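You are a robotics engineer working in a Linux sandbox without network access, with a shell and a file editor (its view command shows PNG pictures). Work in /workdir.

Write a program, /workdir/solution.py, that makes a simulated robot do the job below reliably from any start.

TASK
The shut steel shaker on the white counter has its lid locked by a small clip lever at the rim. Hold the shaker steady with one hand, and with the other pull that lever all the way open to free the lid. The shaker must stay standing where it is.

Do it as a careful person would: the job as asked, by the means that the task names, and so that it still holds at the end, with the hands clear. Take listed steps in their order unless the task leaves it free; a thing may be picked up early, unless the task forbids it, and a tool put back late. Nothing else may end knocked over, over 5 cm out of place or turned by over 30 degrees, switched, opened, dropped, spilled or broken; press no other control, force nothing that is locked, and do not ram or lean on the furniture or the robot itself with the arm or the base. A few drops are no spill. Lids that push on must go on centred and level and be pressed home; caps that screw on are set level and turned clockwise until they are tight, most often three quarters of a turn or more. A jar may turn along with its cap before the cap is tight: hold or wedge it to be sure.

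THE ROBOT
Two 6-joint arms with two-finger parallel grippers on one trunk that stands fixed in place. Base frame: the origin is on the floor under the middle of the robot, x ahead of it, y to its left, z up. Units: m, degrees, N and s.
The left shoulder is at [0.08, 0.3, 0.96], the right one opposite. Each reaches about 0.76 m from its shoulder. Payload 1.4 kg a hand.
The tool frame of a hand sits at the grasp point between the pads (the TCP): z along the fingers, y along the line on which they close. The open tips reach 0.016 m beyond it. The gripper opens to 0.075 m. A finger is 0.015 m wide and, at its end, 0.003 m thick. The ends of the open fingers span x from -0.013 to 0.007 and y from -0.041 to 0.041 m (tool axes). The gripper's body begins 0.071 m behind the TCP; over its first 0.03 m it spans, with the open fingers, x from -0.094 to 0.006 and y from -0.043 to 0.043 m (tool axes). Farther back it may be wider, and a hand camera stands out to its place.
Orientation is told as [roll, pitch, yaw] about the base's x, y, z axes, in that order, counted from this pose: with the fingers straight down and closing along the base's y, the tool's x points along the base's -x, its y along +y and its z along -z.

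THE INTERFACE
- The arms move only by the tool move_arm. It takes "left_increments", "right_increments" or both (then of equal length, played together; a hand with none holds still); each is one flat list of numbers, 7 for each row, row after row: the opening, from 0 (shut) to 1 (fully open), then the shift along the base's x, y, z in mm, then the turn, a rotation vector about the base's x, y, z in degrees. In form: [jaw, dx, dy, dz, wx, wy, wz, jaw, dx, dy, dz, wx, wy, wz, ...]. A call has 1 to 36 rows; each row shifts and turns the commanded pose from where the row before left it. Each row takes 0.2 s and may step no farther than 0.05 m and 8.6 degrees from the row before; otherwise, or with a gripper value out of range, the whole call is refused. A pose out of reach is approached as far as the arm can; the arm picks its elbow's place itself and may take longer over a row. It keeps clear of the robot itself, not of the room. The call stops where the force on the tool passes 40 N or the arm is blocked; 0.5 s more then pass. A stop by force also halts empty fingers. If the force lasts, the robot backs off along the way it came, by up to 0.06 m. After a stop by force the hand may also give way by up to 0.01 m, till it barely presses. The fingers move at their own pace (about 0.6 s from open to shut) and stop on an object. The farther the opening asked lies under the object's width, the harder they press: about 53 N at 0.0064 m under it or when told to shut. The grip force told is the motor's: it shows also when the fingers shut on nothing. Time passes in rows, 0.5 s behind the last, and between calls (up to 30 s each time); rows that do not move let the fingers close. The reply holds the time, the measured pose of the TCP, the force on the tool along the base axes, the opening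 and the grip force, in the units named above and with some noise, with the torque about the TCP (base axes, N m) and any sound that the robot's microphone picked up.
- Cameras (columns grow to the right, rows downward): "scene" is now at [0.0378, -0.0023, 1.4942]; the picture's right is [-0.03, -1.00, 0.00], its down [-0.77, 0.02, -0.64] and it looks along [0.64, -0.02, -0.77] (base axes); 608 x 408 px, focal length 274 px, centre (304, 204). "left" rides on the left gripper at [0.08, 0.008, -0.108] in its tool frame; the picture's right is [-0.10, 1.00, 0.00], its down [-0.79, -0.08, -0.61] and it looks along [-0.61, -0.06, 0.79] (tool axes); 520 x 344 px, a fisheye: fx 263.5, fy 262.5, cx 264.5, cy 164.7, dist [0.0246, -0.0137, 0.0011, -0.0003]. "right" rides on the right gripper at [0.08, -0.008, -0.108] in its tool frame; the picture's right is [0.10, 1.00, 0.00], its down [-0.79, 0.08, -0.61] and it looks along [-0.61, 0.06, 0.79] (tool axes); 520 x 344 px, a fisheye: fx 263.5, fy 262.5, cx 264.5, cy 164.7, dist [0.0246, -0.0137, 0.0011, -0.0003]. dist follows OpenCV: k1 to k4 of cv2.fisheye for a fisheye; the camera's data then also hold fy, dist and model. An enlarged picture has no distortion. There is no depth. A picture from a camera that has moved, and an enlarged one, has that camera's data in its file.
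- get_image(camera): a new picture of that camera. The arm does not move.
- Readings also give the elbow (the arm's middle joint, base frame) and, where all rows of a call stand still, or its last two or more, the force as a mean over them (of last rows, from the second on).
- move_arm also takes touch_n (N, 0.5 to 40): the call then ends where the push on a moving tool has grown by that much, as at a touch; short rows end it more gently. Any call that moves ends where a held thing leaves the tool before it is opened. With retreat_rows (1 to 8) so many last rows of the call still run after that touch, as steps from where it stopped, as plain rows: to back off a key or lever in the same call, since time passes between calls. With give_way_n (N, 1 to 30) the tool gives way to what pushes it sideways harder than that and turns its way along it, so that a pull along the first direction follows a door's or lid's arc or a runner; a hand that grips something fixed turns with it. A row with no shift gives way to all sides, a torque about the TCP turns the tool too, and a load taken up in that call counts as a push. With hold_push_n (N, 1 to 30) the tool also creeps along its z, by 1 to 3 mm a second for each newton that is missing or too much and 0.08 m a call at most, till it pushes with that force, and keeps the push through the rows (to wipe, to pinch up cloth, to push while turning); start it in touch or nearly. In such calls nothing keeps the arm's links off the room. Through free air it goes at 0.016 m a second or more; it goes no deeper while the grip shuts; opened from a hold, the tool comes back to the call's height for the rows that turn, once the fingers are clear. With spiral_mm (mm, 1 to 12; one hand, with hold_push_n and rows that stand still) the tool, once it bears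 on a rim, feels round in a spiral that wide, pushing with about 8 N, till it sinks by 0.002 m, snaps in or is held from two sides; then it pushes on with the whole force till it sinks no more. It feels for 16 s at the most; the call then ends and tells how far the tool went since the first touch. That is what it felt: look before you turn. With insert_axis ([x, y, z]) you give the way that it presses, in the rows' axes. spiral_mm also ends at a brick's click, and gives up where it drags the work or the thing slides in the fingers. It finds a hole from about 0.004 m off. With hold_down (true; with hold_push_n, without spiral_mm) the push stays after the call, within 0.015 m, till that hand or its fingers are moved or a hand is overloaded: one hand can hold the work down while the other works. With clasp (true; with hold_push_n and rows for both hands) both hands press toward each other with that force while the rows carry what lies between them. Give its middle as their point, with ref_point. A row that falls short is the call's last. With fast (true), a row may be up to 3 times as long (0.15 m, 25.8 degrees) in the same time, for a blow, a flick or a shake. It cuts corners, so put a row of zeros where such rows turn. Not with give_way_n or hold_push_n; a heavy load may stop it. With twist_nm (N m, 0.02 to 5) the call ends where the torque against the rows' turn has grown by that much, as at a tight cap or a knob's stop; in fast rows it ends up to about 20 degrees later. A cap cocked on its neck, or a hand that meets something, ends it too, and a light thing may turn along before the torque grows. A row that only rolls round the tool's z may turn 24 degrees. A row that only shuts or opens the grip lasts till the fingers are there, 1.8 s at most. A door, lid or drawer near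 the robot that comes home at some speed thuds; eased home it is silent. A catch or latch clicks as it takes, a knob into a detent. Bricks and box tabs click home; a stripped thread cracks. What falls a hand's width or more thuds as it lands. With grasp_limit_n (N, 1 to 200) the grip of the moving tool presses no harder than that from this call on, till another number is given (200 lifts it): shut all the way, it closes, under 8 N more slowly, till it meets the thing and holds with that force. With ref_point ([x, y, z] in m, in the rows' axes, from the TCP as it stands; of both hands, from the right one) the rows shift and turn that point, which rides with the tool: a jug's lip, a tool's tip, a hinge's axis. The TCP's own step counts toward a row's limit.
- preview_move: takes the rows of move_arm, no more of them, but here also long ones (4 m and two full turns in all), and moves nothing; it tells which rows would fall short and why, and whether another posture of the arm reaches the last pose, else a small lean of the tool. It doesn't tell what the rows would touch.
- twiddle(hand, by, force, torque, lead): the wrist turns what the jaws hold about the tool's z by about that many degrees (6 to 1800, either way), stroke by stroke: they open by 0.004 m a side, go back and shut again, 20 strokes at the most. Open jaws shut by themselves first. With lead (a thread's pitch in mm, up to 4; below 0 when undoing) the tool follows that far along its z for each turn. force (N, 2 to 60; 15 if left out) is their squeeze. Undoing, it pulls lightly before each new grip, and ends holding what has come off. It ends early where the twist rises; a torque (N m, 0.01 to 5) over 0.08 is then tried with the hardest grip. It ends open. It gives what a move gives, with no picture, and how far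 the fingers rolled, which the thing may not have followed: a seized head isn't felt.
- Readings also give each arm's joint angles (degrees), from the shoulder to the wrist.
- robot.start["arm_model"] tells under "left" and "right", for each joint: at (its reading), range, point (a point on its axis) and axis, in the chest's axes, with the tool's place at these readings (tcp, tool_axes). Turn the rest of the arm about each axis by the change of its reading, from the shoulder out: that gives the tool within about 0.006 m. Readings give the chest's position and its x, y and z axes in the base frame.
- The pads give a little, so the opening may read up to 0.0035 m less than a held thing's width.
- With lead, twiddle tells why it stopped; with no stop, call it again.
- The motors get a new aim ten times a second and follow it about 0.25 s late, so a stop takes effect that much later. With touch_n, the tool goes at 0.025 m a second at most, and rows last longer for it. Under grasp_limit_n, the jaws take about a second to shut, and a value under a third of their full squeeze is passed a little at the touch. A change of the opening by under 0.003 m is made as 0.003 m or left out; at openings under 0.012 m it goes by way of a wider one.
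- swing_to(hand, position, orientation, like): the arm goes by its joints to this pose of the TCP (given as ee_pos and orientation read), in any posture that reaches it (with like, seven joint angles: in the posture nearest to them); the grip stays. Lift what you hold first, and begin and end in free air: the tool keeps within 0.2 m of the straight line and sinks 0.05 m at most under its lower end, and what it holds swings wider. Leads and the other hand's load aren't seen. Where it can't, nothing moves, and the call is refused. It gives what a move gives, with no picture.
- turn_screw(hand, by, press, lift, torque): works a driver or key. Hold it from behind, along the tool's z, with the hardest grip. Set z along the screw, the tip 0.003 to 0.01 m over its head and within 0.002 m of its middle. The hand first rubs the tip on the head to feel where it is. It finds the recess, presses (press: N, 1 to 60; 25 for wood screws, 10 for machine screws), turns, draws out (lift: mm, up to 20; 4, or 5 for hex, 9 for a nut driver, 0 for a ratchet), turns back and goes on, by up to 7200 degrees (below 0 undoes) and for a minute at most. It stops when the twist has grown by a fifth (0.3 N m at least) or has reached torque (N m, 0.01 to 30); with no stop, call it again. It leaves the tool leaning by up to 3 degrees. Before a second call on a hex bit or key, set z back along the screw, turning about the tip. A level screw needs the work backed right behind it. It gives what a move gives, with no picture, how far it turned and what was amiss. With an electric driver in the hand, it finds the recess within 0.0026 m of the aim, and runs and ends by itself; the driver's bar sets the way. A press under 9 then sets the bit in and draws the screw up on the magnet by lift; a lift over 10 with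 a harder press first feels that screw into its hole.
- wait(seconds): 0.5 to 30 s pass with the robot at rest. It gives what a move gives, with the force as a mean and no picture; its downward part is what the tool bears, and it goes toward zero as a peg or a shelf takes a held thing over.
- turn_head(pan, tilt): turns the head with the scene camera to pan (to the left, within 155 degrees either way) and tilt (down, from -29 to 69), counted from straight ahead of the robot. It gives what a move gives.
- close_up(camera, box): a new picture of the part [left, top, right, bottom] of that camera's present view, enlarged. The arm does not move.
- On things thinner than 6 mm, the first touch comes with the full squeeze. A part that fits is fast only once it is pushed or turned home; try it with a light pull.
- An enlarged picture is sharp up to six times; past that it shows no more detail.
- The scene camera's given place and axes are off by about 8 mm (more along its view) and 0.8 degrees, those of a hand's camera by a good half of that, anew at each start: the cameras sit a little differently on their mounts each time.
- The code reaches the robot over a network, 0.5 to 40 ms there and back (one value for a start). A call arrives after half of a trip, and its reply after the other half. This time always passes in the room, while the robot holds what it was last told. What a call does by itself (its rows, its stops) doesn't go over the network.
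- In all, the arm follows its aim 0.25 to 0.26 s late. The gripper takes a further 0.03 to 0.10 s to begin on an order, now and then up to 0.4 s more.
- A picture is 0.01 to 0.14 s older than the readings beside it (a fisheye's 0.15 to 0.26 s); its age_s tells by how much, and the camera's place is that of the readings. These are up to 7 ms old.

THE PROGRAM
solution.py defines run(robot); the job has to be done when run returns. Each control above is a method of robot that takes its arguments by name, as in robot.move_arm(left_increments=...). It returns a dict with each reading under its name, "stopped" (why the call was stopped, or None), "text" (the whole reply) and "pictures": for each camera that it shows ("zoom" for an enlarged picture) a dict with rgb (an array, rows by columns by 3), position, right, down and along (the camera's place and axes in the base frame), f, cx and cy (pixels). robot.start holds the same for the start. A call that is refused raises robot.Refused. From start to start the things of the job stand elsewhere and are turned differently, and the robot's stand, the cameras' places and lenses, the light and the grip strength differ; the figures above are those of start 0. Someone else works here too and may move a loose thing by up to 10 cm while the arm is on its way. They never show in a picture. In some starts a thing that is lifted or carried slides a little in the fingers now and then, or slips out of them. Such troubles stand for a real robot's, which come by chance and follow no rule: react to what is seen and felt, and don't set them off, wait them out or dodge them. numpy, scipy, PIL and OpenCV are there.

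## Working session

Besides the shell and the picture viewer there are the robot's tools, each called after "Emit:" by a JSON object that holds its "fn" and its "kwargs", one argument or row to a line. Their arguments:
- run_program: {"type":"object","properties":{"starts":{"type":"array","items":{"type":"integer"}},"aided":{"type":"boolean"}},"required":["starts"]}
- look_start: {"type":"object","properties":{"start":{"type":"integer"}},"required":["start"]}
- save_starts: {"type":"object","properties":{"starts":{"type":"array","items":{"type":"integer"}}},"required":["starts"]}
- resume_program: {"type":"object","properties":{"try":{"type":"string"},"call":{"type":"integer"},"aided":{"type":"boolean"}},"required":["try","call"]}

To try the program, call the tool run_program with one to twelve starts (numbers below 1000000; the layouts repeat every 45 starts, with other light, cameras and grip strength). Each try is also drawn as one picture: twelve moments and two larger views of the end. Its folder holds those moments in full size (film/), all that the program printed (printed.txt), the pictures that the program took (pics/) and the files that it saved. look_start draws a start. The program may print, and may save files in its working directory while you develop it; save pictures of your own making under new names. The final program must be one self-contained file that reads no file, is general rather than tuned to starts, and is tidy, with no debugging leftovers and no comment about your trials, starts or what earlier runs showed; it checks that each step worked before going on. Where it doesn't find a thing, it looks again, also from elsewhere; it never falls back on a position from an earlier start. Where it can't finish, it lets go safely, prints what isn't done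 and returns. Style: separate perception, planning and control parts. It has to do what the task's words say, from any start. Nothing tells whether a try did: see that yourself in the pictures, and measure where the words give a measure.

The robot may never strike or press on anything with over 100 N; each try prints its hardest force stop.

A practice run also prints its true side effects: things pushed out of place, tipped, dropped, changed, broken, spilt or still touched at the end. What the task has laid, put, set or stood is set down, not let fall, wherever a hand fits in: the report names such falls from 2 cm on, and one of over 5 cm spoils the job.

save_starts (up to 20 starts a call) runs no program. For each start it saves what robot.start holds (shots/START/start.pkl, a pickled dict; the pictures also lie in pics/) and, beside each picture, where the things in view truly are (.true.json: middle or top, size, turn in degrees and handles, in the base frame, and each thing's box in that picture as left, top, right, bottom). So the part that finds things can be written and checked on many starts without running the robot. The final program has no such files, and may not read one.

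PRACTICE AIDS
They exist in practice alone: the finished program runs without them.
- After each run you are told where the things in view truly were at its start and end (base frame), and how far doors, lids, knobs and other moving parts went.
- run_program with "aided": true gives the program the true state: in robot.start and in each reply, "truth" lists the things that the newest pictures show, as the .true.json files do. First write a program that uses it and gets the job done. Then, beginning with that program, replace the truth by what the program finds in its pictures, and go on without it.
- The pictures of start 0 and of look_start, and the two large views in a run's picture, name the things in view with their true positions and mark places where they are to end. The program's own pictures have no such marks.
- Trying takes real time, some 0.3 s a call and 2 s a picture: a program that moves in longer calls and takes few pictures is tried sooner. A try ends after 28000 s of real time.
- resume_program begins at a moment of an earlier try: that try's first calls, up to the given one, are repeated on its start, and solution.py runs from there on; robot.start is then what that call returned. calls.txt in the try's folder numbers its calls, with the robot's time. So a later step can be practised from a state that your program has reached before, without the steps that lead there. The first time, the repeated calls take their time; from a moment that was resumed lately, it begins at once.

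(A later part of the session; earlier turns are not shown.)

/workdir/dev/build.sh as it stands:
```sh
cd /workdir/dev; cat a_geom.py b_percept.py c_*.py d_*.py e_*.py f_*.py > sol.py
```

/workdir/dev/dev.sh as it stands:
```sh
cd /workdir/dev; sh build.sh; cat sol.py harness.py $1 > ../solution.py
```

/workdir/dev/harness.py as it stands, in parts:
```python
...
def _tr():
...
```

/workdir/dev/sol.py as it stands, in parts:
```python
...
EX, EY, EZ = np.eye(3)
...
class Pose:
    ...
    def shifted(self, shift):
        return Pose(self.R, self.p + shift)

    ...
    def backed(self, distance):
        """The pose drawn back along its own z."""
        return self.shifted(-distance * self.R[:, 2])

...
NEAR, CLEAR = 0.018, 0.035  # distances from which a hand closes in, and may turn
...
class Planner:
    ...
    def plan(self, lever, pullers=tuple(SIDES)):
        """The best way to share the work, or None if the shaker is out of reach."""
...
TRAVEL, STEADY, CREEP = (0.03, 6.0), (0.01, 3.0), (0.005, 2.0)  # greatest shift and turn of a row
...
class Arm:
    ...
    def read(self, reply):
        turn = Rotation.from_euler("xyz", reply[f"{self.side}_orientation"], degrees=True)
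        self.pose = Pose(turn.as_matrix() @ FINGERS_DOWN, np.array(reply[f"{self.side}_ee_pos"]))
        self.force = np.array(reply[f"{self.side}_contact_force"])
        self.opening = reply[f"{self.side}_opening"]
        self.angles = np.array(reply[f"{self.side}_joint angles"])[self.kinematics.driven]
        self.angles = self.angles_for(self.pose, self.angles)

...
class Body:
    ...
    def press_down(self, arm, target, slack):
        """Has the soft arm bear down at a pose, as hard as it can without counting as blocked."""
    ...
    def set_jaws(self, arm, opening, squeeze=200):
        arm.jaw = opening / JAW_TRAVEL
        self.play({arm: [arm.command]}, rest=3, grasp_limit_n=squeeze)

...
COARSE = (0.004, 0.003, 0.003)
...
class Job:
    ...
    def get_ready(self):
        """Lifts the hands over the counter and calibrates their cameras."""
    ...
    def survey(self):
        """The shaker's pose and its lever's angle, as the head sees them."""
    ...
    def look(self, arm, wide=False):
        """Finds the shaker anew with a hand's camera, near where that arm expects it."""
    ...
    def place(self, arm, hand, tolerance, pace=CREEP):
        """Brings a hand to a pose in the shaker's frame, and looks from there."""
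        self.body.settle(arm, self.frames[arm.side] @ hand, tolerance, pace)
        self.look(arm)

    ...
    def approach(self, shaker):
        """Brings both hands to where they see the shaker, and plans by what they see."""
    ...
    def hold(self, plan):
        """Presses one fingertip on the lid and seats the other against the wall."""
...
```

```bash
cd /workdir/runs; for s in 18 3; do echo == $s; cut -c1-200 020_start$s/printed.txt | head -52; done; head -34 020_start0/printed.txt | cut -c1-200
```

```text
== 18
calib left True [-3.1 -0.3 -1. ]
calib right True [1.4 0.6 3. ]
  6 survey [ 541.3 -151.7  900. ] 251 (np.float64(-0.5),)  T:d=[0 0 0] yaw+0 tilt0 lev=0.0
plan: puller right hold at -85 from -85 dip 25
  8 look lW 0.35 moved [-32.3  15.9 -14.3] [-2.1  2.2  0.9]  | wallgap 121.3 lidgap 73.8 r_u 143 dip 23 F [0.8 0.3 2.9] | T:d=[0 0 0] yaw+0 tilt0 lev=0.0
  9 look rW 0.26 moved [-23.6   8.3  -1.4] [ 7.1 -1.5  1. ]  | tip [147.2  -6.6 181.6] dip 17 yaw 1.2 roll 6.8 o 0.035 | T:d=[0 0 0] yaw+0 tilt0 lev=0.0
plan: puller right hold at -85 from -85 dip 25
 12 look l  0.33 moved [ 0.6 -0.1  0.3] [-0.3 -0.1 -0.3]  | wallgap 44.5 lidgap 35.9 r_u 64 dip 25 F [-1.3  1.  -1.5] | T:d=[0 0 0] yaw+0 tilt0 lev=0.0
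 14 look l  0.31 moved [1.8 0.1 1. ] [ 0.1 -0.  -0.1]  | wallgap 17.7 lidgap 13.5 r_u 36 dip 25 F [-3.7  2.8 -1.1] | T:d=[0 0 0] yaw+0 tilt0 lev=0.0
 16 look l  0.30 moved [0.6 0.  0.5] [-0.2 -0.  -0.2]  | wallgap 1.4 lidgap 6.1 r_u 21 dip 25 F [-4.5  4.6 -2.3] | T:d=[0 0 0] yaw+0 tilt0 lev=0.0
       l rows 9+2 off [-12.4  15.8 -65.4] |68| turn 11.6 dq [-0.4  2.7  1.9  6.4 -0.7 -1.2] q [ 46.5  32.1  79.7  10.3 119.  104. ] F [-0.1 -0.8  7.9]
       l rows 1+3 off [-13.1  16.8 -68.3] |72| turn 12.2 dq [-0.3  2.8  2.   6.8 -0.4 -1.3] q [ 46.4  32.   79.6   9.9 118.7 104.2] F [-2.1  0.6  6.1]
 18 jaws l (np.float64(0.06553519366739),) -> 0.0665 F [-2.1  0.6  6.1] T:d=[ 3 -2  0] yaw-2 tilt0 lev=0.0
 19 look l  0.31 moved [ 1.5  3.4 -2.6] [-0.3  0.4 -1.9]  | wallgap 1.4 lidgap -2.1 r_u 24 dip 25 F [-2.1  0.6  6.1] | T:d=[ 3 -2  0] yaw-2 tilt0 lev=0.0
 22 look r  0.27 moved [0.6 1.6 4.6] [ 0.4  0.9 -1.7]  | tip [113.7   0.9 169.9] dip 15 yaw 2.0 roll 0.8 o 0.035 | T:d=[ 3 -2  0] yaw-2 tilt0 lev=0.0
 24 look r  0.28 moved [-0.7  1.2  3.7] [ 0.2  0.3 -0.3]  | tip [ 90.5  -1.  166.4] dip 14 yaw 0.5 roll -0.2 o 0.035 | T:d=[ 3 -2  0] yaw-2 tilt0 lev=0.0
 26 look r  0.28 moved [-0.8 -0.   1. ] [-0.1  0.1 -0.3]  | tip [ 75.    0.1 164.3] dip 14 yaw 0.3 roll 0.3 o 0.035 | T:d=[ 3 -2  0] yaw-2 tilt0 lev=0.0
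 28 look r  0.25 moved [ 0.1 -0.9  0.8] [0.  0.5 0.1]  | tip [ 55.3   0.7 157.7] dip 15 yaw -0.1 roll -0.0 o 0.035 | T:d=[ 3 -2  0] yaw-2 tilt0 lev=0.0
 29 jaws r (0.0, 200) -> 0.0192 F [-2.3  0.4  0.1] T:d=[ 3 -2  0] yaw-2 tilt0 lev=0.0
 30 jaws r (0.035,) -> 0.035 F [ 1.8 -1.   0.5] T:d=[ 3 -2  0] yaw-2 tilt0 lev=0.0
 32 look r  0.27 moved [2.9 3.2 0.6] [ 0.4 -0.4 -0.2] L=0.5 | tip [ 85.2  -5.  165.3] dip 14 yaw 0.5 roll 0.8 o 0.035 | T:d=[ 3 -2  0] yaw-2 tilt0 lev=0.0
 34 look r  0.28 moved [ 0.1  0.3 -3. ] [-0.3 -0.3 -0.1] L=2.0 | tip [ 90.8  -1.5 170. ] dip 14 yaw 0.1 roll -0.3 o 0.035 | T:d=[ 3 -2  0] yaw-2 tilt0 lev=0.0
 36 look r  0.28 moved [-2.6 -2.4  1.1] [-0.1  0.   0.2] L=6.0 | tip [ 75.4   0.9 162.2] dip 14 yaw -0.1 roll -0.2 o 0.035 | T:d=[ 3 -2  0] yaw-2 tilt0 lev=0.0
 39 look r  0.27 moved [-0.5 -0.4  1.3] [-0.1  0.4 -0.1] L=2.0 | tip [ 57.   -0.2 159.2] dip 14 yaw 0.0 roll -0.1 o 0.035 | T:d=[ 3 -2  0] yaw-2 tilt0 lev=0.0
 40 jaws r (0.0, 200) -> 0.0156 F [-3.9  0.1  0.3] T:d=[ 4 -2  0] yaw-2 tilt0 lev=0.1
 42 look r  0.25 moved [1.5 0.8 2.4] [ 0.1  0.3 -0.4] L=5.0 | tip [ 62.6   0.3 158. ] dip 5 yaw 0.2 roll 0.0 o 0.0156 | T:d=[ 5 -2  0] yaw-1 tilt0 lev=9.5
 44 look r  0.30 moved [ 0.8 -1.9  2.7] [-0.2  0.9  0.1] L=1.0 | tip [ 67.9   0.7 156.6] dip -4 yaw 0.3 roll 0.0 o 0.0156 | T:d=[ 6 -1  0] yaw+0 tilt0 lev=18.6
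 45 jaws r (0.035,) -> 0.0346 F [0.9 1.  1.8] T:d=[ 6 -1  0] yaw+0 tilt0 lev=17.9
Beginning again: the right arm cannot reach far enough
 46 jaws r (0.035,) -> 0.0346 F [1.2 0.5 2.2] T:d=[ 6 -1  0] yaw+0 tilt0 lev=17.9
Beginning again: the right arm cannot reach far enough
 47 jaws r (0.035,) -> 0.0346 F [-0.4  0.1  1.4] T:d=[ 6 -1  0] yaw+0 tilt0 lev=17.9
Beginning again: the right arm cannot reach far enough
 48 jaws r (0.035,) -> 0.0346 F [-0.2  1.   2.5] T:d=[ 6 -1  0] yaw+0 tilt0 lev=17.9
Beginning again: the right arm cannot reach far enough
 49 jaws r (0.035,) -> 0.0346 F [0.7 0.6 0.9] T:d=[ 6 -1  0] yaw+0 tilt0 lev=17.9
Beginning again: the right arm cannot reach far enough
 50 jaws r (0.035,) -> 0.0346 F [-0.3  1.   1.9] T:d=[ 6 -1  0] yaw+0 tilt0 lev=17.9
Beginning again: the right arm cannot reach far enough
 51 jaws r (0.035,) -> 0.0346 F [0.1 1.3 1.6] T:d=[ 6 -1  0] yaw+0 tilt0 lev=17.9
END clock 84.8 max tilt 0  T:d=[ 6 -1  0] yaw+0 tilt0 lev=17.9
Traceback (most recent call last):
  File "solution.py", line 1169, in run
    try: (experiment if 'experiment' in globals() else _run)(_Proxy(robot))
         ~~~~~~~~~~~~~~~~~~~~~~~~~~~~~~~~~~~~~~~~~~~~~~~~~~~^^^^^^^^^^^^^^^
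  File "solution.py", line 1105, in run
    Job(robot).run()
    ~~~~~~~~~~~~~~^^
== 3
calib left True [ 5.9  1.3 -4.6]
calib right True [ 9.5 -2.7 -0.8]
  6 survey [ 521.4 -255.7  900. ] 155 (np.float64(-0.5),)  T:d=[0 0 0] yaw+0 tilt0 lev=0.0
plan: puller left hold at 85 from 85 dip 25
  8 look lW 0.31 moved [-13.8 -10.5   3.6] [ 3.5  0.1 -0.2]  | tip [178.1  12.6 179.2] dip 10 yaw 0.6 roll 3.3 o 0.0351 | T:d=[0 0 0] yaw+0 tilt0 lev=0.0
  9 look rW 0.29 moved [-10.1 -15.1  -1.4] [ 0.6 -0.7 -1.5]  | wallgap 61.7 lidgap 31.0 r_u 81 dip 25 F [-3.1  3.  -1.2] | T:d=[0 0 0] yaw+0 tilt0 lev=0.0
plan: puller left hold at 85 from 85 dip 25
 11 look r  0.29 moved [ 1.5 -1.9  1.2] [-0.2  0.1  0.6]  | wallgap 46.5 lidgap 33.2 r_u 66 dip 25 F [ 2.2 -2.7  1.1] | T:d=[0 0 0] yaw+0 tilt0 lev=0.0
 13 look r  0.30 moved [ 0.4 -0.3  0.9] [-0.1  0.1  0. ]  | wallgap 17.6 lidgap 16.6 r_u 37 dip 25 F [ 4.  -3.8  1.7] | T:d=[0 0 0] yaw+0 tilt0 lev=0.0
 15 look r  0.29 moved [0.1 0.2 0.6] [-0.2  0.   0.5]  | wallgap 2.0 lidgap 5.1 r_u 21 dip 25 F [ 3.6 -4.3  2.2] | T:d=[0 0 0] yaw+0 tilt0 lev=0.0
       r rows 6+2 off [  0.4  -3.  -33.6] |34| turn 5.2 dq [ 0.4  2.4  1.   0.7  4.4 -1.5] q [-18.6  30.5  74.1  52.4  28.9  26.1] F [-0.9 -1.5  7.4]
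       r rows 1+3 off [  0.2  -3.9 -36.1] |36| turn 5.7 dq [ 0.4  2.5  1.   0.8  4.9 -1.8] q [-18.6  30.4  74.   52.2  28.4  26.4] F [-3.1  0.1  6.3]
 17 jaws r (np.float64(0.06553519366739),) -> 0.0667 F [-3.1  0.1  6.3] T:d=[0 1 0] yaw+0 tilt0 lev=0.0
 18 look r  0.28 moved [-1.2 -1.4 -3.6] [ 0.5  0.  -0.2]  | wallgap 1.9 lidgap -1.8 r_u 24 dip 25 F [-3.1  0.1  6.3] | T:d=[0 1 0] yaw+0 tilt0 lev=0.0
 21 look l  0.29 moved [-0.9 -4.   1.5] [ 0.1 -0.   0.2]  | tip [116.2   4.5 168.7] dip 10 yaw -0.4 roll -0.3 o 0.0351 | T:d=[0 2 0] yaw+0 tilt0 lev=0.0
 23 look l  0.30 moved [ 1.1 -2.1  0.4] [-0.2  0.3  0.4]  | tip [ 90.3   1.  166.3] dip 10 yaw -0.7 roll -0.7 o 0.0351 | T:d=[0 2 0] yaw+0 tilt0 lev=0.0
 25 look l  0.28 moved [-0.1 -0.7 -0.2] [-0.  -0.   0.1]  | tip [ 72.8   1.6 165.7] dip 10 yaw 0.1 roll -0.0 o 0.0351 | T:d=[0 2 0] yaw+0 tilt0 lev=0.0
 27 look l  0.27 moved [ 0.8 -0.6  0.6] [0.  0.3 0.1]  | tip [ 55.2  -0.2 159.6] dip 10 yaw 0.1 roll 0.0 o 0.0351 | T:d=[0 2 0] yaw+0 tilt0 lev=0.0
 28 jaws l (0.0, 200) -> 0.0191 F [-3.   4.9 -1.1] T:d=[0 2 0] yaw+0 tilt0 lev=0.0
 29 jaws l (0.035,) -> 0.0351 F [-3.9  4.1 -1.7] T:d=[0 2 0] yaw+0 tilt0 lev=0.0
 31 look l  0.28 moved [0.6 3.  0.7] [ 0.2 -0.4 -0.2] L=5.5 | tip [ 86.7  -2.5 153.8] dip 11 yaw 0.4 roll 1.4 o 0.0351 | T:d=[0 2 0] yaw+0 tilt0 lev=0.0
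 33 look l  0.30 moved [-0.1  1.   0.1] [-0.1  0.2 -0. ] L=-0.5 | tip [ 90.6  -0.7 166.8] dip 10 yaw 0.1 roll -0.5 o 0.0351 | T:d=[0 2 0] yaw+0 tilt0 lev=0.0
 35 look l  0.29 moved [-1.1 -3.2 -1.4] [-0.1 -0.2  0.2] L=1.0 | tip [ 75.7   2.  167.8] dip 10 yaw -0.4 roll -0.1 o 0.0351 | T:d=[0 2 0] yaw+0 tilt0 lev=0.0
 37 look l  0.27 moved [ 0.5 -0.7  0.3] [0.  0.1 0.1] L=-0.5 | tip [ 56.5   0.7 163. ] dip 10 yaw -0.0 roll 0.1 o 0.0351 | T:d=[0 2 0] yaw+0 tilt0 lev=0.0
 38 jaws l (0.0, 200) -> 0.0191 F [-4.7  6.8  0.9] T:d=[0 2 0] yaw+1 tilt0 lev=0.0
 39 jaws l (0.035,) -> 0.0351 F [-4.4  5.7 -2.4] T:d=[0 2 0] yaw+1 tilt0 lev=0.0
 41 look l  0.29 moved [0.6 3.2 1.1] [ 0.  -0.2 -0.1] L=5.5 | tip [ 89.2  -3.6 162.6] dip 10 yaw -0.1 roll 0.6 o 0.0351 | T:d=[0 2 0] yaw+1 tilt0 lev=0.0
 43 look l  0.29 moved [ 0.   0.5 -0.2] [0.  0.2 0.1] L=-3.0 | tip [ 92.    0.3 164.4] dip 10 yaw 0.1 roll -0.1 o 0.0351 | T:d=[0 2 0] yaw+1 tilt0 lev=0.0
 45 look l  0.29 moved [-0.9 -3.5 -1.7] [-0.3 -0.2  0.2] L=-0.5 | tip [ 75.4   3.5 164. ] dip 10 yaw -0.3 roll -0.3 o 0.0351 | T:d=[0 2 0] yaw+1 tilt0 lev=0.0
 47 look l  0.27 moved [ 0.1 -0.7  0.8] [0.2 0.2 0.2] L=0.0 | tip [ 59.2   0.5 162. ] dip 10 yaw -0.3 roll -0.4 o 0.0351 | T:d=[0 2 0] yaw+1 tilt0 lev=0.0
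 48 jaws l (0.0, 200) -> 0.0157 F [-4.7  7.2  0.1] T:d=[1 2 0] yaw+1 tilt0 lev=-0.0
 50 look l  0.27 moved [0.9 2.2 1.8] [-0.2 -0.2 -0.2] L=9.0 | tip [ 65.2  -0.4 160.7] dip -0 yaw -0.2 roll -0.2 o 0.0157 | T:d=[1 2 0] yaw+1 tilt0 lev=9.8
 52 look l  0.28 moved [0.5 0.3 0. ] [-0.2  0.   0.1] L=19.0 | tip [ 71.5   0.  158. ] dip -11 yaw -0.4 roll 0.0 o 0.0157 | T:d=[1 2 0] yaw+1 tilt0 lev=19.8
 53 jaws l (0.035,) -> 0.0348 F [-0.5  0.8  1.1] T:d=[1 2 0] yaw+1 tilt0 lev=19.8
 55 look l  0.28 moved [0.4 0.8 1.7] [ 0.1 -0.3 -0.1] L=21.0 | tip [105.8  -4.5 140.7] dip -10 yaw 0.3 roll 0.4 o 0.0348 | T:d=[1 2 0] yaw+1 tilt0 lev=19.8
 57 look l  0.33 moved [-2.3 -3.5 -4.5] [0.4 0.3 1.4] L=19.5 | tip [ 99.    2.4 168.9] dip 20 yaw -1.1 roll 0.5 o 0.0348 | T:d=[1 3 0] yaw+1 tilt0 lev=19.8
 59 look l  0.30 moved [ 0.1 -0.8  0.1] [ 0.1 -0.2 -0.1] L=20.0 | tip [ 79.9  -0.2 158.3] dip 20 yaw -0.1 roll -0.1 o 0.0348 | T:d=[1 3 0] yaw+1 tilt0 lev=19.8
 61 look l  0.29 moved [ 0.3 -0.8  0.1] [-0.   0.1  0.1] L=19.5 | tip [ 61.4   0.3 152.4] dip 20 yaw 0.2 roll 0.0 o 0.0348 | T:d=[1 3 0] yaw+1 tilt0 lev=19.8
 62 jaws l (0.0, 35) -> 0.0157 F [-4.5  7.  -0.5] T:d=[1 3 0] yaw+1 tilt0 lev=19.5
 64 look l  0.28 moved [1.4 2.6 2.4] [-0.1  0.2 -0.6] L=33.5 | tip [ 65.2   0.1 145.9] dip 6 yaw 0.1 roll 0.0 o 0.0157 | T:d=[1 3 0] yaw+2 tilt0 lev=33.7
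 66 look l  0.28 moved [0.8 0.6 0.7] [-0.3 -0.2 -0. ] L=49.5 | tip [ 70.3   0.  142.6] dip -8 yaw -0.2 roll -0.0 o 0.0157 | T:d=[1 3 0] yaw+2 tilt0 lev=47.2
 67 jaws l (0.035,) -> 0.0348 F [0.6 0.7 2. ] T:d=[1 3 0] yaw+2 tilt0 lev=47.2
 69 look l  0.27 moved [0.2 2.2 1.4] [ 0.   0.  -0.5] L=48.5 | tip [103.5  -3.3 136.9] dip -9 yaw 1.2 roll -0.6 o 0.0348 | T:d=[1 3 0] yaw+2 tilt0 lev=47.2
 70 jaws l (0.035,) -> 0.0348 F [ 1.9 -3.1 -0.4] T:d=[1 3 0] yaw+2 tilt0 lev=47.3
       r rows 1+3 off [ -0.6  -4.5 -32.6] |33| turn 6.0 dq [ 0.4  1.6  1.4  0.6  5.5 -1.3] q [-18.5  31.2  73.7  52.5  27.8  25.9] F [-3.   1.3  4.9]
 72 jaws r (0.075,) -> 0.0751 F [-3.   1.3  4.9] T:d=[1 3 0] yaw+2 tilt0 lev=47.3
 77 survey [ 522.3 -252.5  900. ] 157 (np.float64(48.5),)  T:d=[1 3 0] yaw+2 tilt0 lev=47.3
Done: the lever is open and the shaker stands.
END clock 141.0 max tilt 0  T:d=[1 3 0] yaw+2 tilt0 lev=47.3
calib left True [-3.   1.   6.3]
calib right True [-2.3  2.5  3.1]
  6 survey [556.1 -88.6 900. ] 136 (np.float64(1.0),)  T:d=[0 0 0] yaw+0 tilt0 lev=0.0
plan: puller left hold at 85 from 85 dip 25
  8 look lW 0.25 moved [ -5.1 -17.5  -1.6] [-4.3 -0.1 -0.4]  | tip [167.3  14.4 179.2] dip 10 yaw -0.2 roll -4.7 o 0.035 | T:d=[0 0 0] yaw+0 tilt0 lev=0.0
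  9 look rW 0.26 moved [  2.1 -18.6  -4.9] [ 0.9 -1.8 -0.1]  | wallgap 119.4 lidgap 56.3 r_u 139 dip 25 F [ 2.8 -0.9  2.2] | T:d=[0 0 0] yaw+0 tilt0 lev=0.0
plan: puller left hold at 85 from 85 dip 25
 11 look r  0.25 moved [-2.8 -0.   0.5] [0.1 0.1 0. ]  | wallgap 47.0 lidgap 36.1 r_u 67 dip 25 F [ 0.7 -1.2  0.7] | T:d=[0 0 0] yaw+0 tilt0 lev=0.0
 13 look r  0.28 moved [-0.9  0.7  3.2] [-0.   0.3  0.2]  | wallgap 15.9 lidgap 15.3 r_u 35 dip 25 F [-6.4 -1.2 -3.2] | T:d=[0 0 0] yaw+0 tilt0 lev=0.0
 15 look r  0.27 moved [ 1.4  0.4 -1.9] [-0.1 -0.4  0.1]  | wallgap 1.4 lidgap 5.9 r_u 20 dip 25 F [-4.6 -1.8 -1.3] | T:d=[0 1 0] yaw+0 tilt0 lev=0.0
       r rows 8+2 off [-14.8  -3.5 -55. ] |57| turn 9.7 dq [ 0.5  2.5  2.5  5.1  2.5 -1.4] q [  8.1  15.2 103.1   3.2  59.8  75.1] F [ 1.  -2.   8.1]
       r rows 1+3 off [-15.1  -3.8 -57.7] |60| turn 10.3 dq [ 0.5  2.6  2.5  5.4  2.8 -1.4] q [  8.1  15.2 103.    2.9  59.5  75.1] F [-0.4 -1.   8.9]
 17 jaws r (np.float64(0.06553519366739),) -> 0.0667 F [-0.4 -1.   8.9] T:d=[2 3 0] yaw+0 tilt0 lev=0.0
 18 look r  0.26 moved [-0.7 -2.7 -2.8] [ 0.3  0.2 -0. ]  | wallgap 1.9 lidgap -1.7 r_u 24 dip 25 F [-0.4 -1.   8.9] | T:d=[2 3 0] yaw+0 tilt0 lev=0.0
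 20 look l  0.28 moved [-0.3 -2.9 -0.2] [ 0.2 -0.2  0. ]  | tip [118.3   4.6 169. ] dip 10 yaw -0.1 roll 0.2 o 0.035 | T:d=[2 3 0] yaw+0 tilt0 lev=0.0
 22 look l  0.29 moved [0.3 0.3 0.1] [-0.  -0.2 -0.1]  | tip [ 90.6  -0.7 166. ] dip 10 yaw 0.1 roll 0.1 o 0.035 | T:d=[2 3 0] yaw+0 tilt0 lev=0.0
 24 look l  0.27 moved [ 0.1 -0.1  0.6] [ 0.1 -0.   0.2]  | tip [ 73.5  -0.8 163.9] dip 10 yaw -0.2 roll 0.2 o 0.035 | T:d=[2 3 0] yaw+0 tilt0 lev=0.0
 26 look l  0.29 moved [0.8 0.  0.2] [0.1 0.1 0.1]  | tip [ 54.7   0.2 160.8] dip 10 yaw -0.2 roll 0.1 o 0.035 | T:d=[2 3 0] yaw+0 tilt0 lev=0.0
 27 jaws l (0.0, 200) -> 0.0188 F [-2.7  3.9 -0.4] T:d=[2 3 0] yaw+0 tilt0 lev=0.0
 28 jaws l (0.035,) -> 0.035 F [-3.6  1.6 -0.4] T:d=[2 3 0] yaw+0 tilt0 lev=0.0
 30 look l  0.27 moved [-0.3 -2.8 -0.3] [-0.2 -0.1  0.1] L=5.0 | tip [ 85.7   1.5 167.4] dip 10 yaw -0.2 roll 0.1 o 0.035 | T:d=[2 3 0] yaw+0 tilt0 lev=0.0
 32 look l  0.28 moved [ 0.1  0.2 -0.1] [ 0.1 -0.1 -0.1] L=5.0 | tip [ 91.1   0.5 161.7] dip 10 yaw -0.1 roll -0.2 o 0.035 | T:d=[2 3 0] yaw+0 tilt0 lev=0.0
 34 look l  0.28 moved [-0.5  2.8  0.1] [-0.   0.1 -0.1] L=-1.5 | tip [ 75.6  -2.2 160. ] dip 11 yaw -0.1 roll 0.0 o 0.035 | T:d=[2 3 0] yaw+0 tilt0 lev=0.0
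 36 look l  0.29 moved [ 0.7 -0.3  0.3] [0.  0.1 0.1] L=0.0 | tip [ 56.4  -0.4 160.7] dip 10 yaw -0.2 roll 0.2 o 0.035 | T:d=[2 4 0] yaw+0 tilt0 lev=0.0
 37 jaws l (0.0, 200) -> 0.0155 F [-4.3  3.   0.5] T:d=[2 4 0] yaw+0 tilt0 lev=-0.0
 39 look l  0.24 moved [ 1.9 -3.7  0.3] [0.  0.  1.1] L=15.0 | tip [ 61.6   0.5 160. ] dip 0 yaw 0.1 roll 0.4 o 0.0155 | T:d=[2 5 0] yaw+1 tilt0 lev=9.4
 41 look l  0.25 moved [ 0.3 -1.3 -1.6] [ 0.2 -0.5  0.2] L=33.0 | tip [ 67.8   0.2 158.4] dip -10 yaw 0.1 roll 0.3 o 0.0155 | T:d=[1 6 0] yaw+0 tilt0 lev=19.5
 42 jaws l (0.035,) -> 0.0347 F [ 0.  -0.9  2.2] T:d=[1 6 0] yaw+0 tilt0 lev=19.6
 44 look l  0.29 moved [-1.  -1.5  0.9] [-0.1 -0.1  0.2] L=19.0 | tip [104.2   7.  150.4] dip -10 yaw -1.5 roll 0.5 o 0.0347 | T:d=[1 6 0] yaw+0 tilt0 lev=19.6
 46 look l  0.30 moved [ 3.2  8.7 -0.4] [ 0.1  0.7 -4. ] L=13.5 | tip [ 89.2  -3.2 169.1] dip 35 yaw 4.6 roll 0.2 o 0.0347 | T:d=[1 6 0] yaw+0 tilt0 lev=19.6
 48 look l  0.28 moved [-0.4 -2.2  1. ] [-0.   0.2  0.1] L=18.0 | tip [ 76.1   0.9 158.7] dip 35 yaw 0.4 roll 0.2 o 0.0347 | T:d=[1 6 0] yaw+0 tilt0 lev=19.6
 53 look l  0.28 moved [-0.3  2.3  1.1] [ 0.1 -0.4 -0.2] L=19.5 | tip [ 61.8  -1.1 147.2] dip 35 yaw 0.1 roll -0.1 o 0.0347 | T:d=[1 6 0] yaw+0 tilt0 lev=19.6
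 54 jaws l (0.0, 35) -> 0.0158 F [ 0.8 -0.1 -0.4] T:d=[1 6 0] yaw+0 tilt0 lev=19.6
 56 look l  0.26 moved [ 0.1 -3.  -0.6] [-0.2  0.3  0.4] L=30.0 | tip [ 66.3   0.4 149. ] dip 24 yaw -0.1 roll 0.3 o 0.0158 | T:d=[1 6 0] yaw+0 tilt0 lev=30.2
```

```bash
cd /workdir/dev; cat > x_hold2.py <<'EOF'
def experiment(robot):
    job=Job(robot);job.get_ready();shaker,_=job.survey();plan=job.approach(shaker)
    arm = job.holder = job.arms[plan.holder]
    hover = plan.hold.shifted(0.005 * EZ)
    job.place(arm, hover.backed(0.05), COARSE, TRAVEL)
    job.place(arm, hover.backed(NEAR), COARSE)
    job.place(arm, hover.backed(0.003), (0.002, 0.002, 0.001))
    job.body.press_down(arm, job.frames[arm.side] @ plan.hold.backed(0.0015), 0.008)
    job.look(arm)
    for lim in (4,6,9):
        job.body.set_jaws(arm,0.0,lim)
        for _ in range(3):
            r=robot.wait(seconds=6);arm.read(r);print('  lim',lim,r[arm.side+'_opening'],r[arm.side+'_grasp_force'],r[arm.side+'_mean force'],_tr())
        job.look(arm)
        if arm.opening<0.045: break
EOF
sh dev.sh x_hold2.py
```

```text
(no output)
```

Emit:
{"fn": "run_program", "kwargs": {
  "starts": [0,18,37],
  "aided": true
}}

```text
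start 0: the program crashed; ended at 102 s after 33 calls; force stops 0; side effects: none; picture: runs/021_start0/film.png
truly, at the start (base frame, m): front steel shaker middle [0.564, -0.084, 0.982], turned -172.0 degrees; front steel shaker clip middle [0.522, -0.039, 1.05], turned to 0.0 degrees (shut 0.0, open 50.0); front steel shaker lid middle [0.563, -0.078, 1.058], turned to -0.0 degrees (shut 0.0, open 105.0)
truly, at the end (base frame, m): front steel shaker middle [0.578, -0.067, 0.982], turned -172.0 degrees; front steel shaker clip middle [0.536, -0.022, 1.05], turned to 0.0 degrees (shut 0.0, open 50.0); front steel shaker lid middle [0.577, -0.061, 1.058], turned to -0.0 degrees (shut 0.0, open 105.0)
truly, parts that move: front steel shaker clip turns from 0 (shut) to 50 (open) degrees: 0 at the start, 0 to 0 on the way, 0 at the end; front steel shaker lid turns from 0 (shut) to 105 (open) degrees: -0 at the start, -0 to -0 on the way, -0 at the end
2.4 -1.5] q [  7.9  15.  103.7   2.2  59.4  75. ] F [-0.9 -1.6  7.2]
 19 jaws r (0.0, 4) -> 0.0729 F [-0.9 -1.6  7.2] T:d=[0 1 0] yaw+0 tilt0 lev=0.0
  lim 4 0.0729 3.8 [-0.63, -1.17, 6.76]  T:d=[0 1 0] yaw+0 tilt0 lev=0.0
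  lim 4 0.0726 3.5 [-0.68, -1.2, 6.87]  T:d=[0 1 0] yaw+0 tilt0 lev=0.0
  lim 4 0.0726 3.1 [-0.67, -1.11, 6.65]  T:d=[0 1 0] yaw+0 tilt0 lev=0.0
 23 look r  0.26 moved [ 0.1 -0.8 -0.3] [ 0.2 -0.1 -0. ]  | tip [  1.7  37.2 137.7] dip 25 yaw 85.1 roll 65.3 o 0.0726 | T:d=[0 1 0] yaw+0 tilt0 lev=0.0
       r rows 1+3 off [-15.2  -5.  -54.6] |57| turn 10.3 dq [ 0.3  2.5  2.1  6.   2.3 -1.4] q [  8.   15.  103.8   2.2  59.5  75. ] F [-0.2 -1.   6.5]
 24 jaws r (0.0, 6) -> 0.0726 F [-0.2 -1.   6.5] T:d=[0 1 0] yaw+0 tilt0 lev=0.0
  lim 6 0.0726 3.9 [-0.52, -1.02, 6.79]  T:d=[0 1 0] yaw+0 tilt0 lev=0.0
  lim 6 0.0726 3.9 [-0.53, -0.97, 6.78]  T:d=[1 1 0] yaw+0 tilt0 lev=0.0
  lim 6 0.0726 4.2 [-0.61, -1.18, 6.79]  T:d=[1 1 0] yaw+0 tilt0 lev=0.0
 28 look r  0.26 moved [ 0.1 -0.3  0. ] [ 0.  0. -0.]  | tip [  1.7  37.3 137.7] dip 25 yaw 85.1 roll 65.3 o 0.0726 | T:d=[1 1 0] yaw+0 tilt0 lev=0.0
       r rows 1+3 off [-15.6  -5.3 -59.3] |62| turn 11.4 dq [ 0.4  2.8  1.8  7.3  2.8 -1.8] q [  7.9  14.7 104.1   0.9  59.   75.4] F [-0.7 -2.1  8. ]
 29 jaws r (0.0, 9) -> 0.0591 F [-0.7 -2.1  8. ] T:d=[3 4 0] yaw+1 tilt0 lev=0.0
  lim 9 0.0 0.0 [-0.41, -1.42, 5.92]  T:d=[14 17  0] yaw+0 tilt0 lev=0.0
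  lim 9 0.0 0.0 [2.24, -0.05, 0.78]  T:d=[14 17  0] yaw+0 tilt0 lev=0.0
  lim 9 0.0 0.1 [1.91, 0.05, 0.64]  T:d=[14 17  0] yaw+0 tilt0 lev=0.0
END clock 101.6 max tilt 0  T:d=[14 17  0] yaw+0 tilt0 lev=0.0
Traceback (most recent call last):
  File "solution.py", line 1169, in run
    try: (experiment if 'experiment' in globals() else _run)(_Proxy(robot))
         ~~~~~~~~~~~~~~~~~~~~~~~~~~~~~~~~~~~~~~~~~~~~~~~~~~~^^^^^^^^^^^^^^^
  File "solution.py", line 1197, in experiment
    job.look(arm)
    ~~~~~~~~^^^^^
  File "solution.py", line 1140, in new
    n=_ST['n'];r=old(self,*a,**k);after(self,r,_ST['n']-n,*a,**k);return r
                 ~~~^^^^^^^^^^^^^
  File "solution.py", line 948, in look
    raise Setback(f"the {arm.side} hand does not see the shaker where it was")
<run_path>.Setback: the right hand does not see the shaker where it was

start 18: the program crashed; ended at 86 s after 30 calls; force stops 0; side effects: none; picture: runs/021_start18/film.png
truly, at the start (base frame, m): front steel shaker middle [0.558, -0.133, 0.982], turned -57.0 degrees; front steel shaker clip middle [0.535, -0.19, 1.05], turned to 0.0 degrees (shut 0.0, open 50.0); front steel shaker lid middle [0.553, -0.136, 1.058], turned to -0.0 degrees (shut 0.0, open 105.0)
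truly, at the end (base frame, m): front steel shaker middle [0.572, -0.139, 0.982], turned -58.0 degrees; front steel shaker clip middle [0.547, -0.195, 1.05], turned to 0.0 degrees (shut 0.0, open 50.0); front steel shaker lid middle [0.567, -0.142, 1.058], turned to -0.0 degrees (shut 0.0, open 105.0)
truly, parts that move: front steel shaker clip turns from 0 (shut) to 50 (open) degrees: 0 at the start, 0 to 0 on the way, 0 at the end; front steel shaker lid turns from 0 (shut) to 105 (open) degrees: -0 at the start, -0 to -0 on the way, -0 at the end
ilt0 lev=0.0
  lim 4 0.0715 3.5 [0.52, -1.46, 5.53]  T:d=[0 0 0] yaw+0 tilt0 lev=0.0
  lim 4 0.0715 3.2 [0.41, -1.34, 5.52]  T:d=[0 0 0] yaw+0 tilt0 lev=0.0
 24 look l  0.29 moved [-0.2  0.5 -0.2] [ 0.   0.  -0.1]  | tip [  2.3 -37.4 137.6] dip 25 yaw -85.1 roll -65.4 o 0.0715 | T:d=[0 0 0] yaw+0 tilt0 lev=0.0
       l rows 1+3 off [-13.4  16.9 -62.8] |66| turn 11.8 dq [-0.4  2.2  1.8  7.1 -0.6 -1.3] q [ 46.4  31.4  81.1   8.7 119.1 104. ] F [-1.5  0.9  4.6]
 25 jaws l (0.0, 6) -> 0.0684 F [-1.5  0.9  4.6] T:d=[1 0 0] yaw+0 tilt0 lev=0.0
  lim 6 0.0648 3.3 [-1.61, 0.31, 5.09]  T:d=[ 2 -1  0] yaw+0 tilt0 lev=0.0
  lim 6 0.0648 3.6 [-0.99, -0.33, 5.59]  T:d=[ 2 -1  0] yaw-1 tilt0 lev=0.0
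  lim 6 0.0614 3.6 [0.37, -1.17, 6.19]  T:d=[ 2 -1  0] yaw-1 tilt0 lev=0.0
 29 look l  0.31 moved [-0.4  2.4 -0.1] [-0.  -0.  -0.5]  | tip [  3.7 -39.5 141.3] dip 24 yaw -84.7 roll -65.8 o 0.0614 | T:d=[ 2 -1  0] yaw-1 tilt0 lev=0.0
   !! ['stopped in row 4 (left hand): the arm was blocked (hand on something outside); the commanded pose is now the measured one']
      STOP l rows 1+3 off [-16.4  20.5 -81.2] |85| turn 15.7 dq [-0.4  2.9  1.9 10.  -0.5 -1.8] q [ 46.4  30.7  81.1   5.8 119.  104.6] F [ 2.3 -2.1 -1.1]
END clock 86.0 max tilt 0  T:d=[14 -6  0] yaw-1 tilt0 lev=0.0
Traceback (most recent call last):
  File "solution.py", line 1169, in run
    try: (experiment if 'experiment' in globals() else _run)(_Proxy(robot))
         ~~~~~~~~~~~~~~~~~~~~~~~~~~~~~~~~~~~~~~~~~~~~~~~~~~~^^^^^^^^^^^^^^^
  File "solution.py", line 1194, in experiment
    job.body.set_jaws(arm,0.0,lim)
    ~~~~~~~~~~~~~~~~~^^^^^^^^^^^^^
  File "solution.py", line 1140, in new
    n=_ST['n'];r=old(self,*a,**k);after(self,r,_ST['n']-n,*a,**k);return r
                 ~~~^^^^^^^^^^^^^
  File "solution.py", line 868, in set_jaws
    self.play({arm: [arm.command]}, rest=3, grasp_limit_n=squeeze)
    ~~~~~~~~~^^^^^^^^^^^^^^^^^^^^^^^^^^^^^^^^^^^^^^^^^^^^^^^^^^^^^
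  File "solution.py", line 1179, in _newplay
    try: _play(self,paths,rest,**o)
         ~~~~~^^^^^^^^^^^^^^^^^^^^^
  File "solution.py", line 837, in play
    raise Setback(reply["stopped"])
<run_path>.Setback: stopped in row 4 (left hand): the arm was blocked (hand on something outside); the commanded pose is now the measured one

start 37: the program ran to its end; ended at 86 s after 32 calls; force stops 0; side effects: shaker hand is still touched; shaker hand lid is still touched; picture: runs/021_start37/film.png
truly, at the start (base frame, m): front steel shaker middle [0.713, -0.116, 0.982], turned -119.0 degrees; front steel shaker clip middle [0.652, -0.122, 1.05], turned to 0.0 degrees (shut 0.0, open 50.0)
truly, at the end (base frame, m): front steel shaker middle [0.72, -0.123, 0.982], turned -119.0 degrees; front steel shaker clip middle [0.659, -0.129, 1.05], turned to 0.0 degrees (shut 0.0, open 50.0); front steel shaker lid middle [0.715, -0.12, 1.058], turned to -0.0 degrees (shut 0.0, open 105.0)
truly, parts that move: front steel shaker clip turns from 0 (shut) to 50 (open) degrees: 0 at the start, 0 to 0 on the way, 0 at the end; front steel shaker lid turns from 0 (shut) to 105 (open) degrees: -0 at the start, -0 to -0 on the way, -0 at the end
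vey [ 714.3 -115.   900. ] 188 (np.float64(0.5),)  T:d=[0 0 0] yaw+0 tilt0 lev=0.0
plan: puller right hold at -55 from -55 dip 12
  8 look lW 0.34 moved [-1.1 -2.  -3.5] [ 3.  -4.6  1.1]  | wallgap 108.0 lidgap 41.6 r_u 144 dip 11 F [ 0.4 -0.1  1.5] | T:d=[0 0 0] yaw+0 tilt0 lev=0.0
  9 look rW 0.28 moved [-2.5 -5.8 -5.4] [-1.3 -0.8  0.8]  | tip [168.7   5.2 189.3] dip 9 yaw -0.8 roll -1.0 o 0.035 | T:d=[0 0 0] yaw+0 tilt0 lev=0.0
plan: puller right hold at -55 from -55 dip 12
 15 look l  0.31 moved [-2.8 -3.8  2.8] [-0.2  0.1  0.2]  | wallgap 48.1 lidgap 21.0 r_u 84 dip 12 F [ 3.2 -0.1 -1.4] | T:d=[0 0 0] yaw+0 tilt0 lev=0.0
 17 look l  0.31 moved [1.3 1.4 0.1] [-0.2 -0.2 -0. ]  | wallgap 18.6 lidgap 16.1 r_u 54 dip 12 F [-7.7  3.1 -1.1] | T:d=[0 0 0] yaw+0 tilt0 lev=0.0
 20 look l  0.31 moved [-0.5 -0.3 -0. ] [-0.1 -0.1  0. ]  | wallgap 2.6 lidgap 5.4 r_u 38 dip 12 F [-9.7  5.  -0.3] | T:d=[0 0 0] yaw+0 tilt0 lev=0.0
       l rows 9+2 off [ -5.5   1.8 -65.8] |66| turn 9.5 dq [ 0.2  2.8  1.6  5.4  1.  -1. ] q [22.3 63.3 39.4  1.7 66.4 89.7] F [0.4 0.1 5.4]
 22 look l  0.29 moved [-1.3  0.9 -2.3] [-0.2 -0.1  0. ]  | wallgap 1.6 lidgap -0.9 r_u 36 dip 12 F [0.4 0.1 5.4] | T:d=[ 1 -1  0] yaw+0 tilt0 lev=0.0
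       l rows 1+3 off [ -5.5   2.2 -67. ] |67| turn 9.7 dq [ 0.2  2.8  1.7  5.6  0.9 -1.1] q [22.4 63.3 39.3  1.5 66.5 89.8] F [0.6 1.  5.1]
 23 jaws l (0.0, 4) -> 0.0717 F [0.6 1.  5.1] T:d=[ 2 -1  0] yaw+0 tilt0 lev=0.0
  lim 4 0.0716 2.9 [-0.72, 1.05, 5.14]  T:d=[ 2 -1  0] yaw+0 tilt0 lev=0.0
  lim 4 0.0716 2.9 [-0.77, 0.99, 5.15]  T:d=[ 2 -2  0] yaw+0 tilt0 lev=0.0
  lim 4 0.0716 3.0 [-0.56, 1.07, 5.15]  T:d=[ 2 -2  0] yaw+0 tilt0 lev=0.0
 27 look l  0.30 moved [-0.6  0.6 -0.3] [-0.1 -0.1  0. ]  | tip [ 26.  -36.5 131.8] dip 12 yaw -54.9 roll -78.1 o 0.0716 | T:d=[ 2 -2  0] yaw+0 tilt0 lev=0.0
       l rows 1+3 off [ -6.3   3.1 -72.1] |72| turn 11.2 dq [ 0.2  2.8  1.3  7.4  1.1 -1.5] q [22.4 63.2 39.6 -0.4 66.3 90.2] F [-8.7  4.9  3.8]
 28 jaws l (0.0, 6) -> 0.0563 F [-8.7  4.9  3.8] T:d=[ 4 -4  0] yaw+0 tilt0 lev=0.0
  lim 6 0.0207 4.1 [-0.26, 0.8, 5.66]  T:d=[ 7 -7  0] yaw+0 tilt0 lev=0.0
  lim 6 0.0207 3.7 [-0.4, 0.74, 5.76]  T:d=[ 7 -7  0] yaw+0 tilt0 lev=0.0
  lim 6 0.0173 4.0 [0.14, 0.43, 5.93]  T:d=[ 7 -7  0] yaw+0 tilt0 lev=0.0
 32 look l  0.28 moved [-2.4  7.  -1. ] [ 0.1  0.2 -0.2]  | tip [ 29.6 -41.  154.4] dip 8 yaw -55.2 roll -81.6 o 0.0173 | T:d=[ 7 -7  0] yaw+0 tilt0 lev=0.0
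END clock 85.9 max tilt 0  T:d=[ 7 -7  0] yaw+0 tilt0 lev=0.0
```

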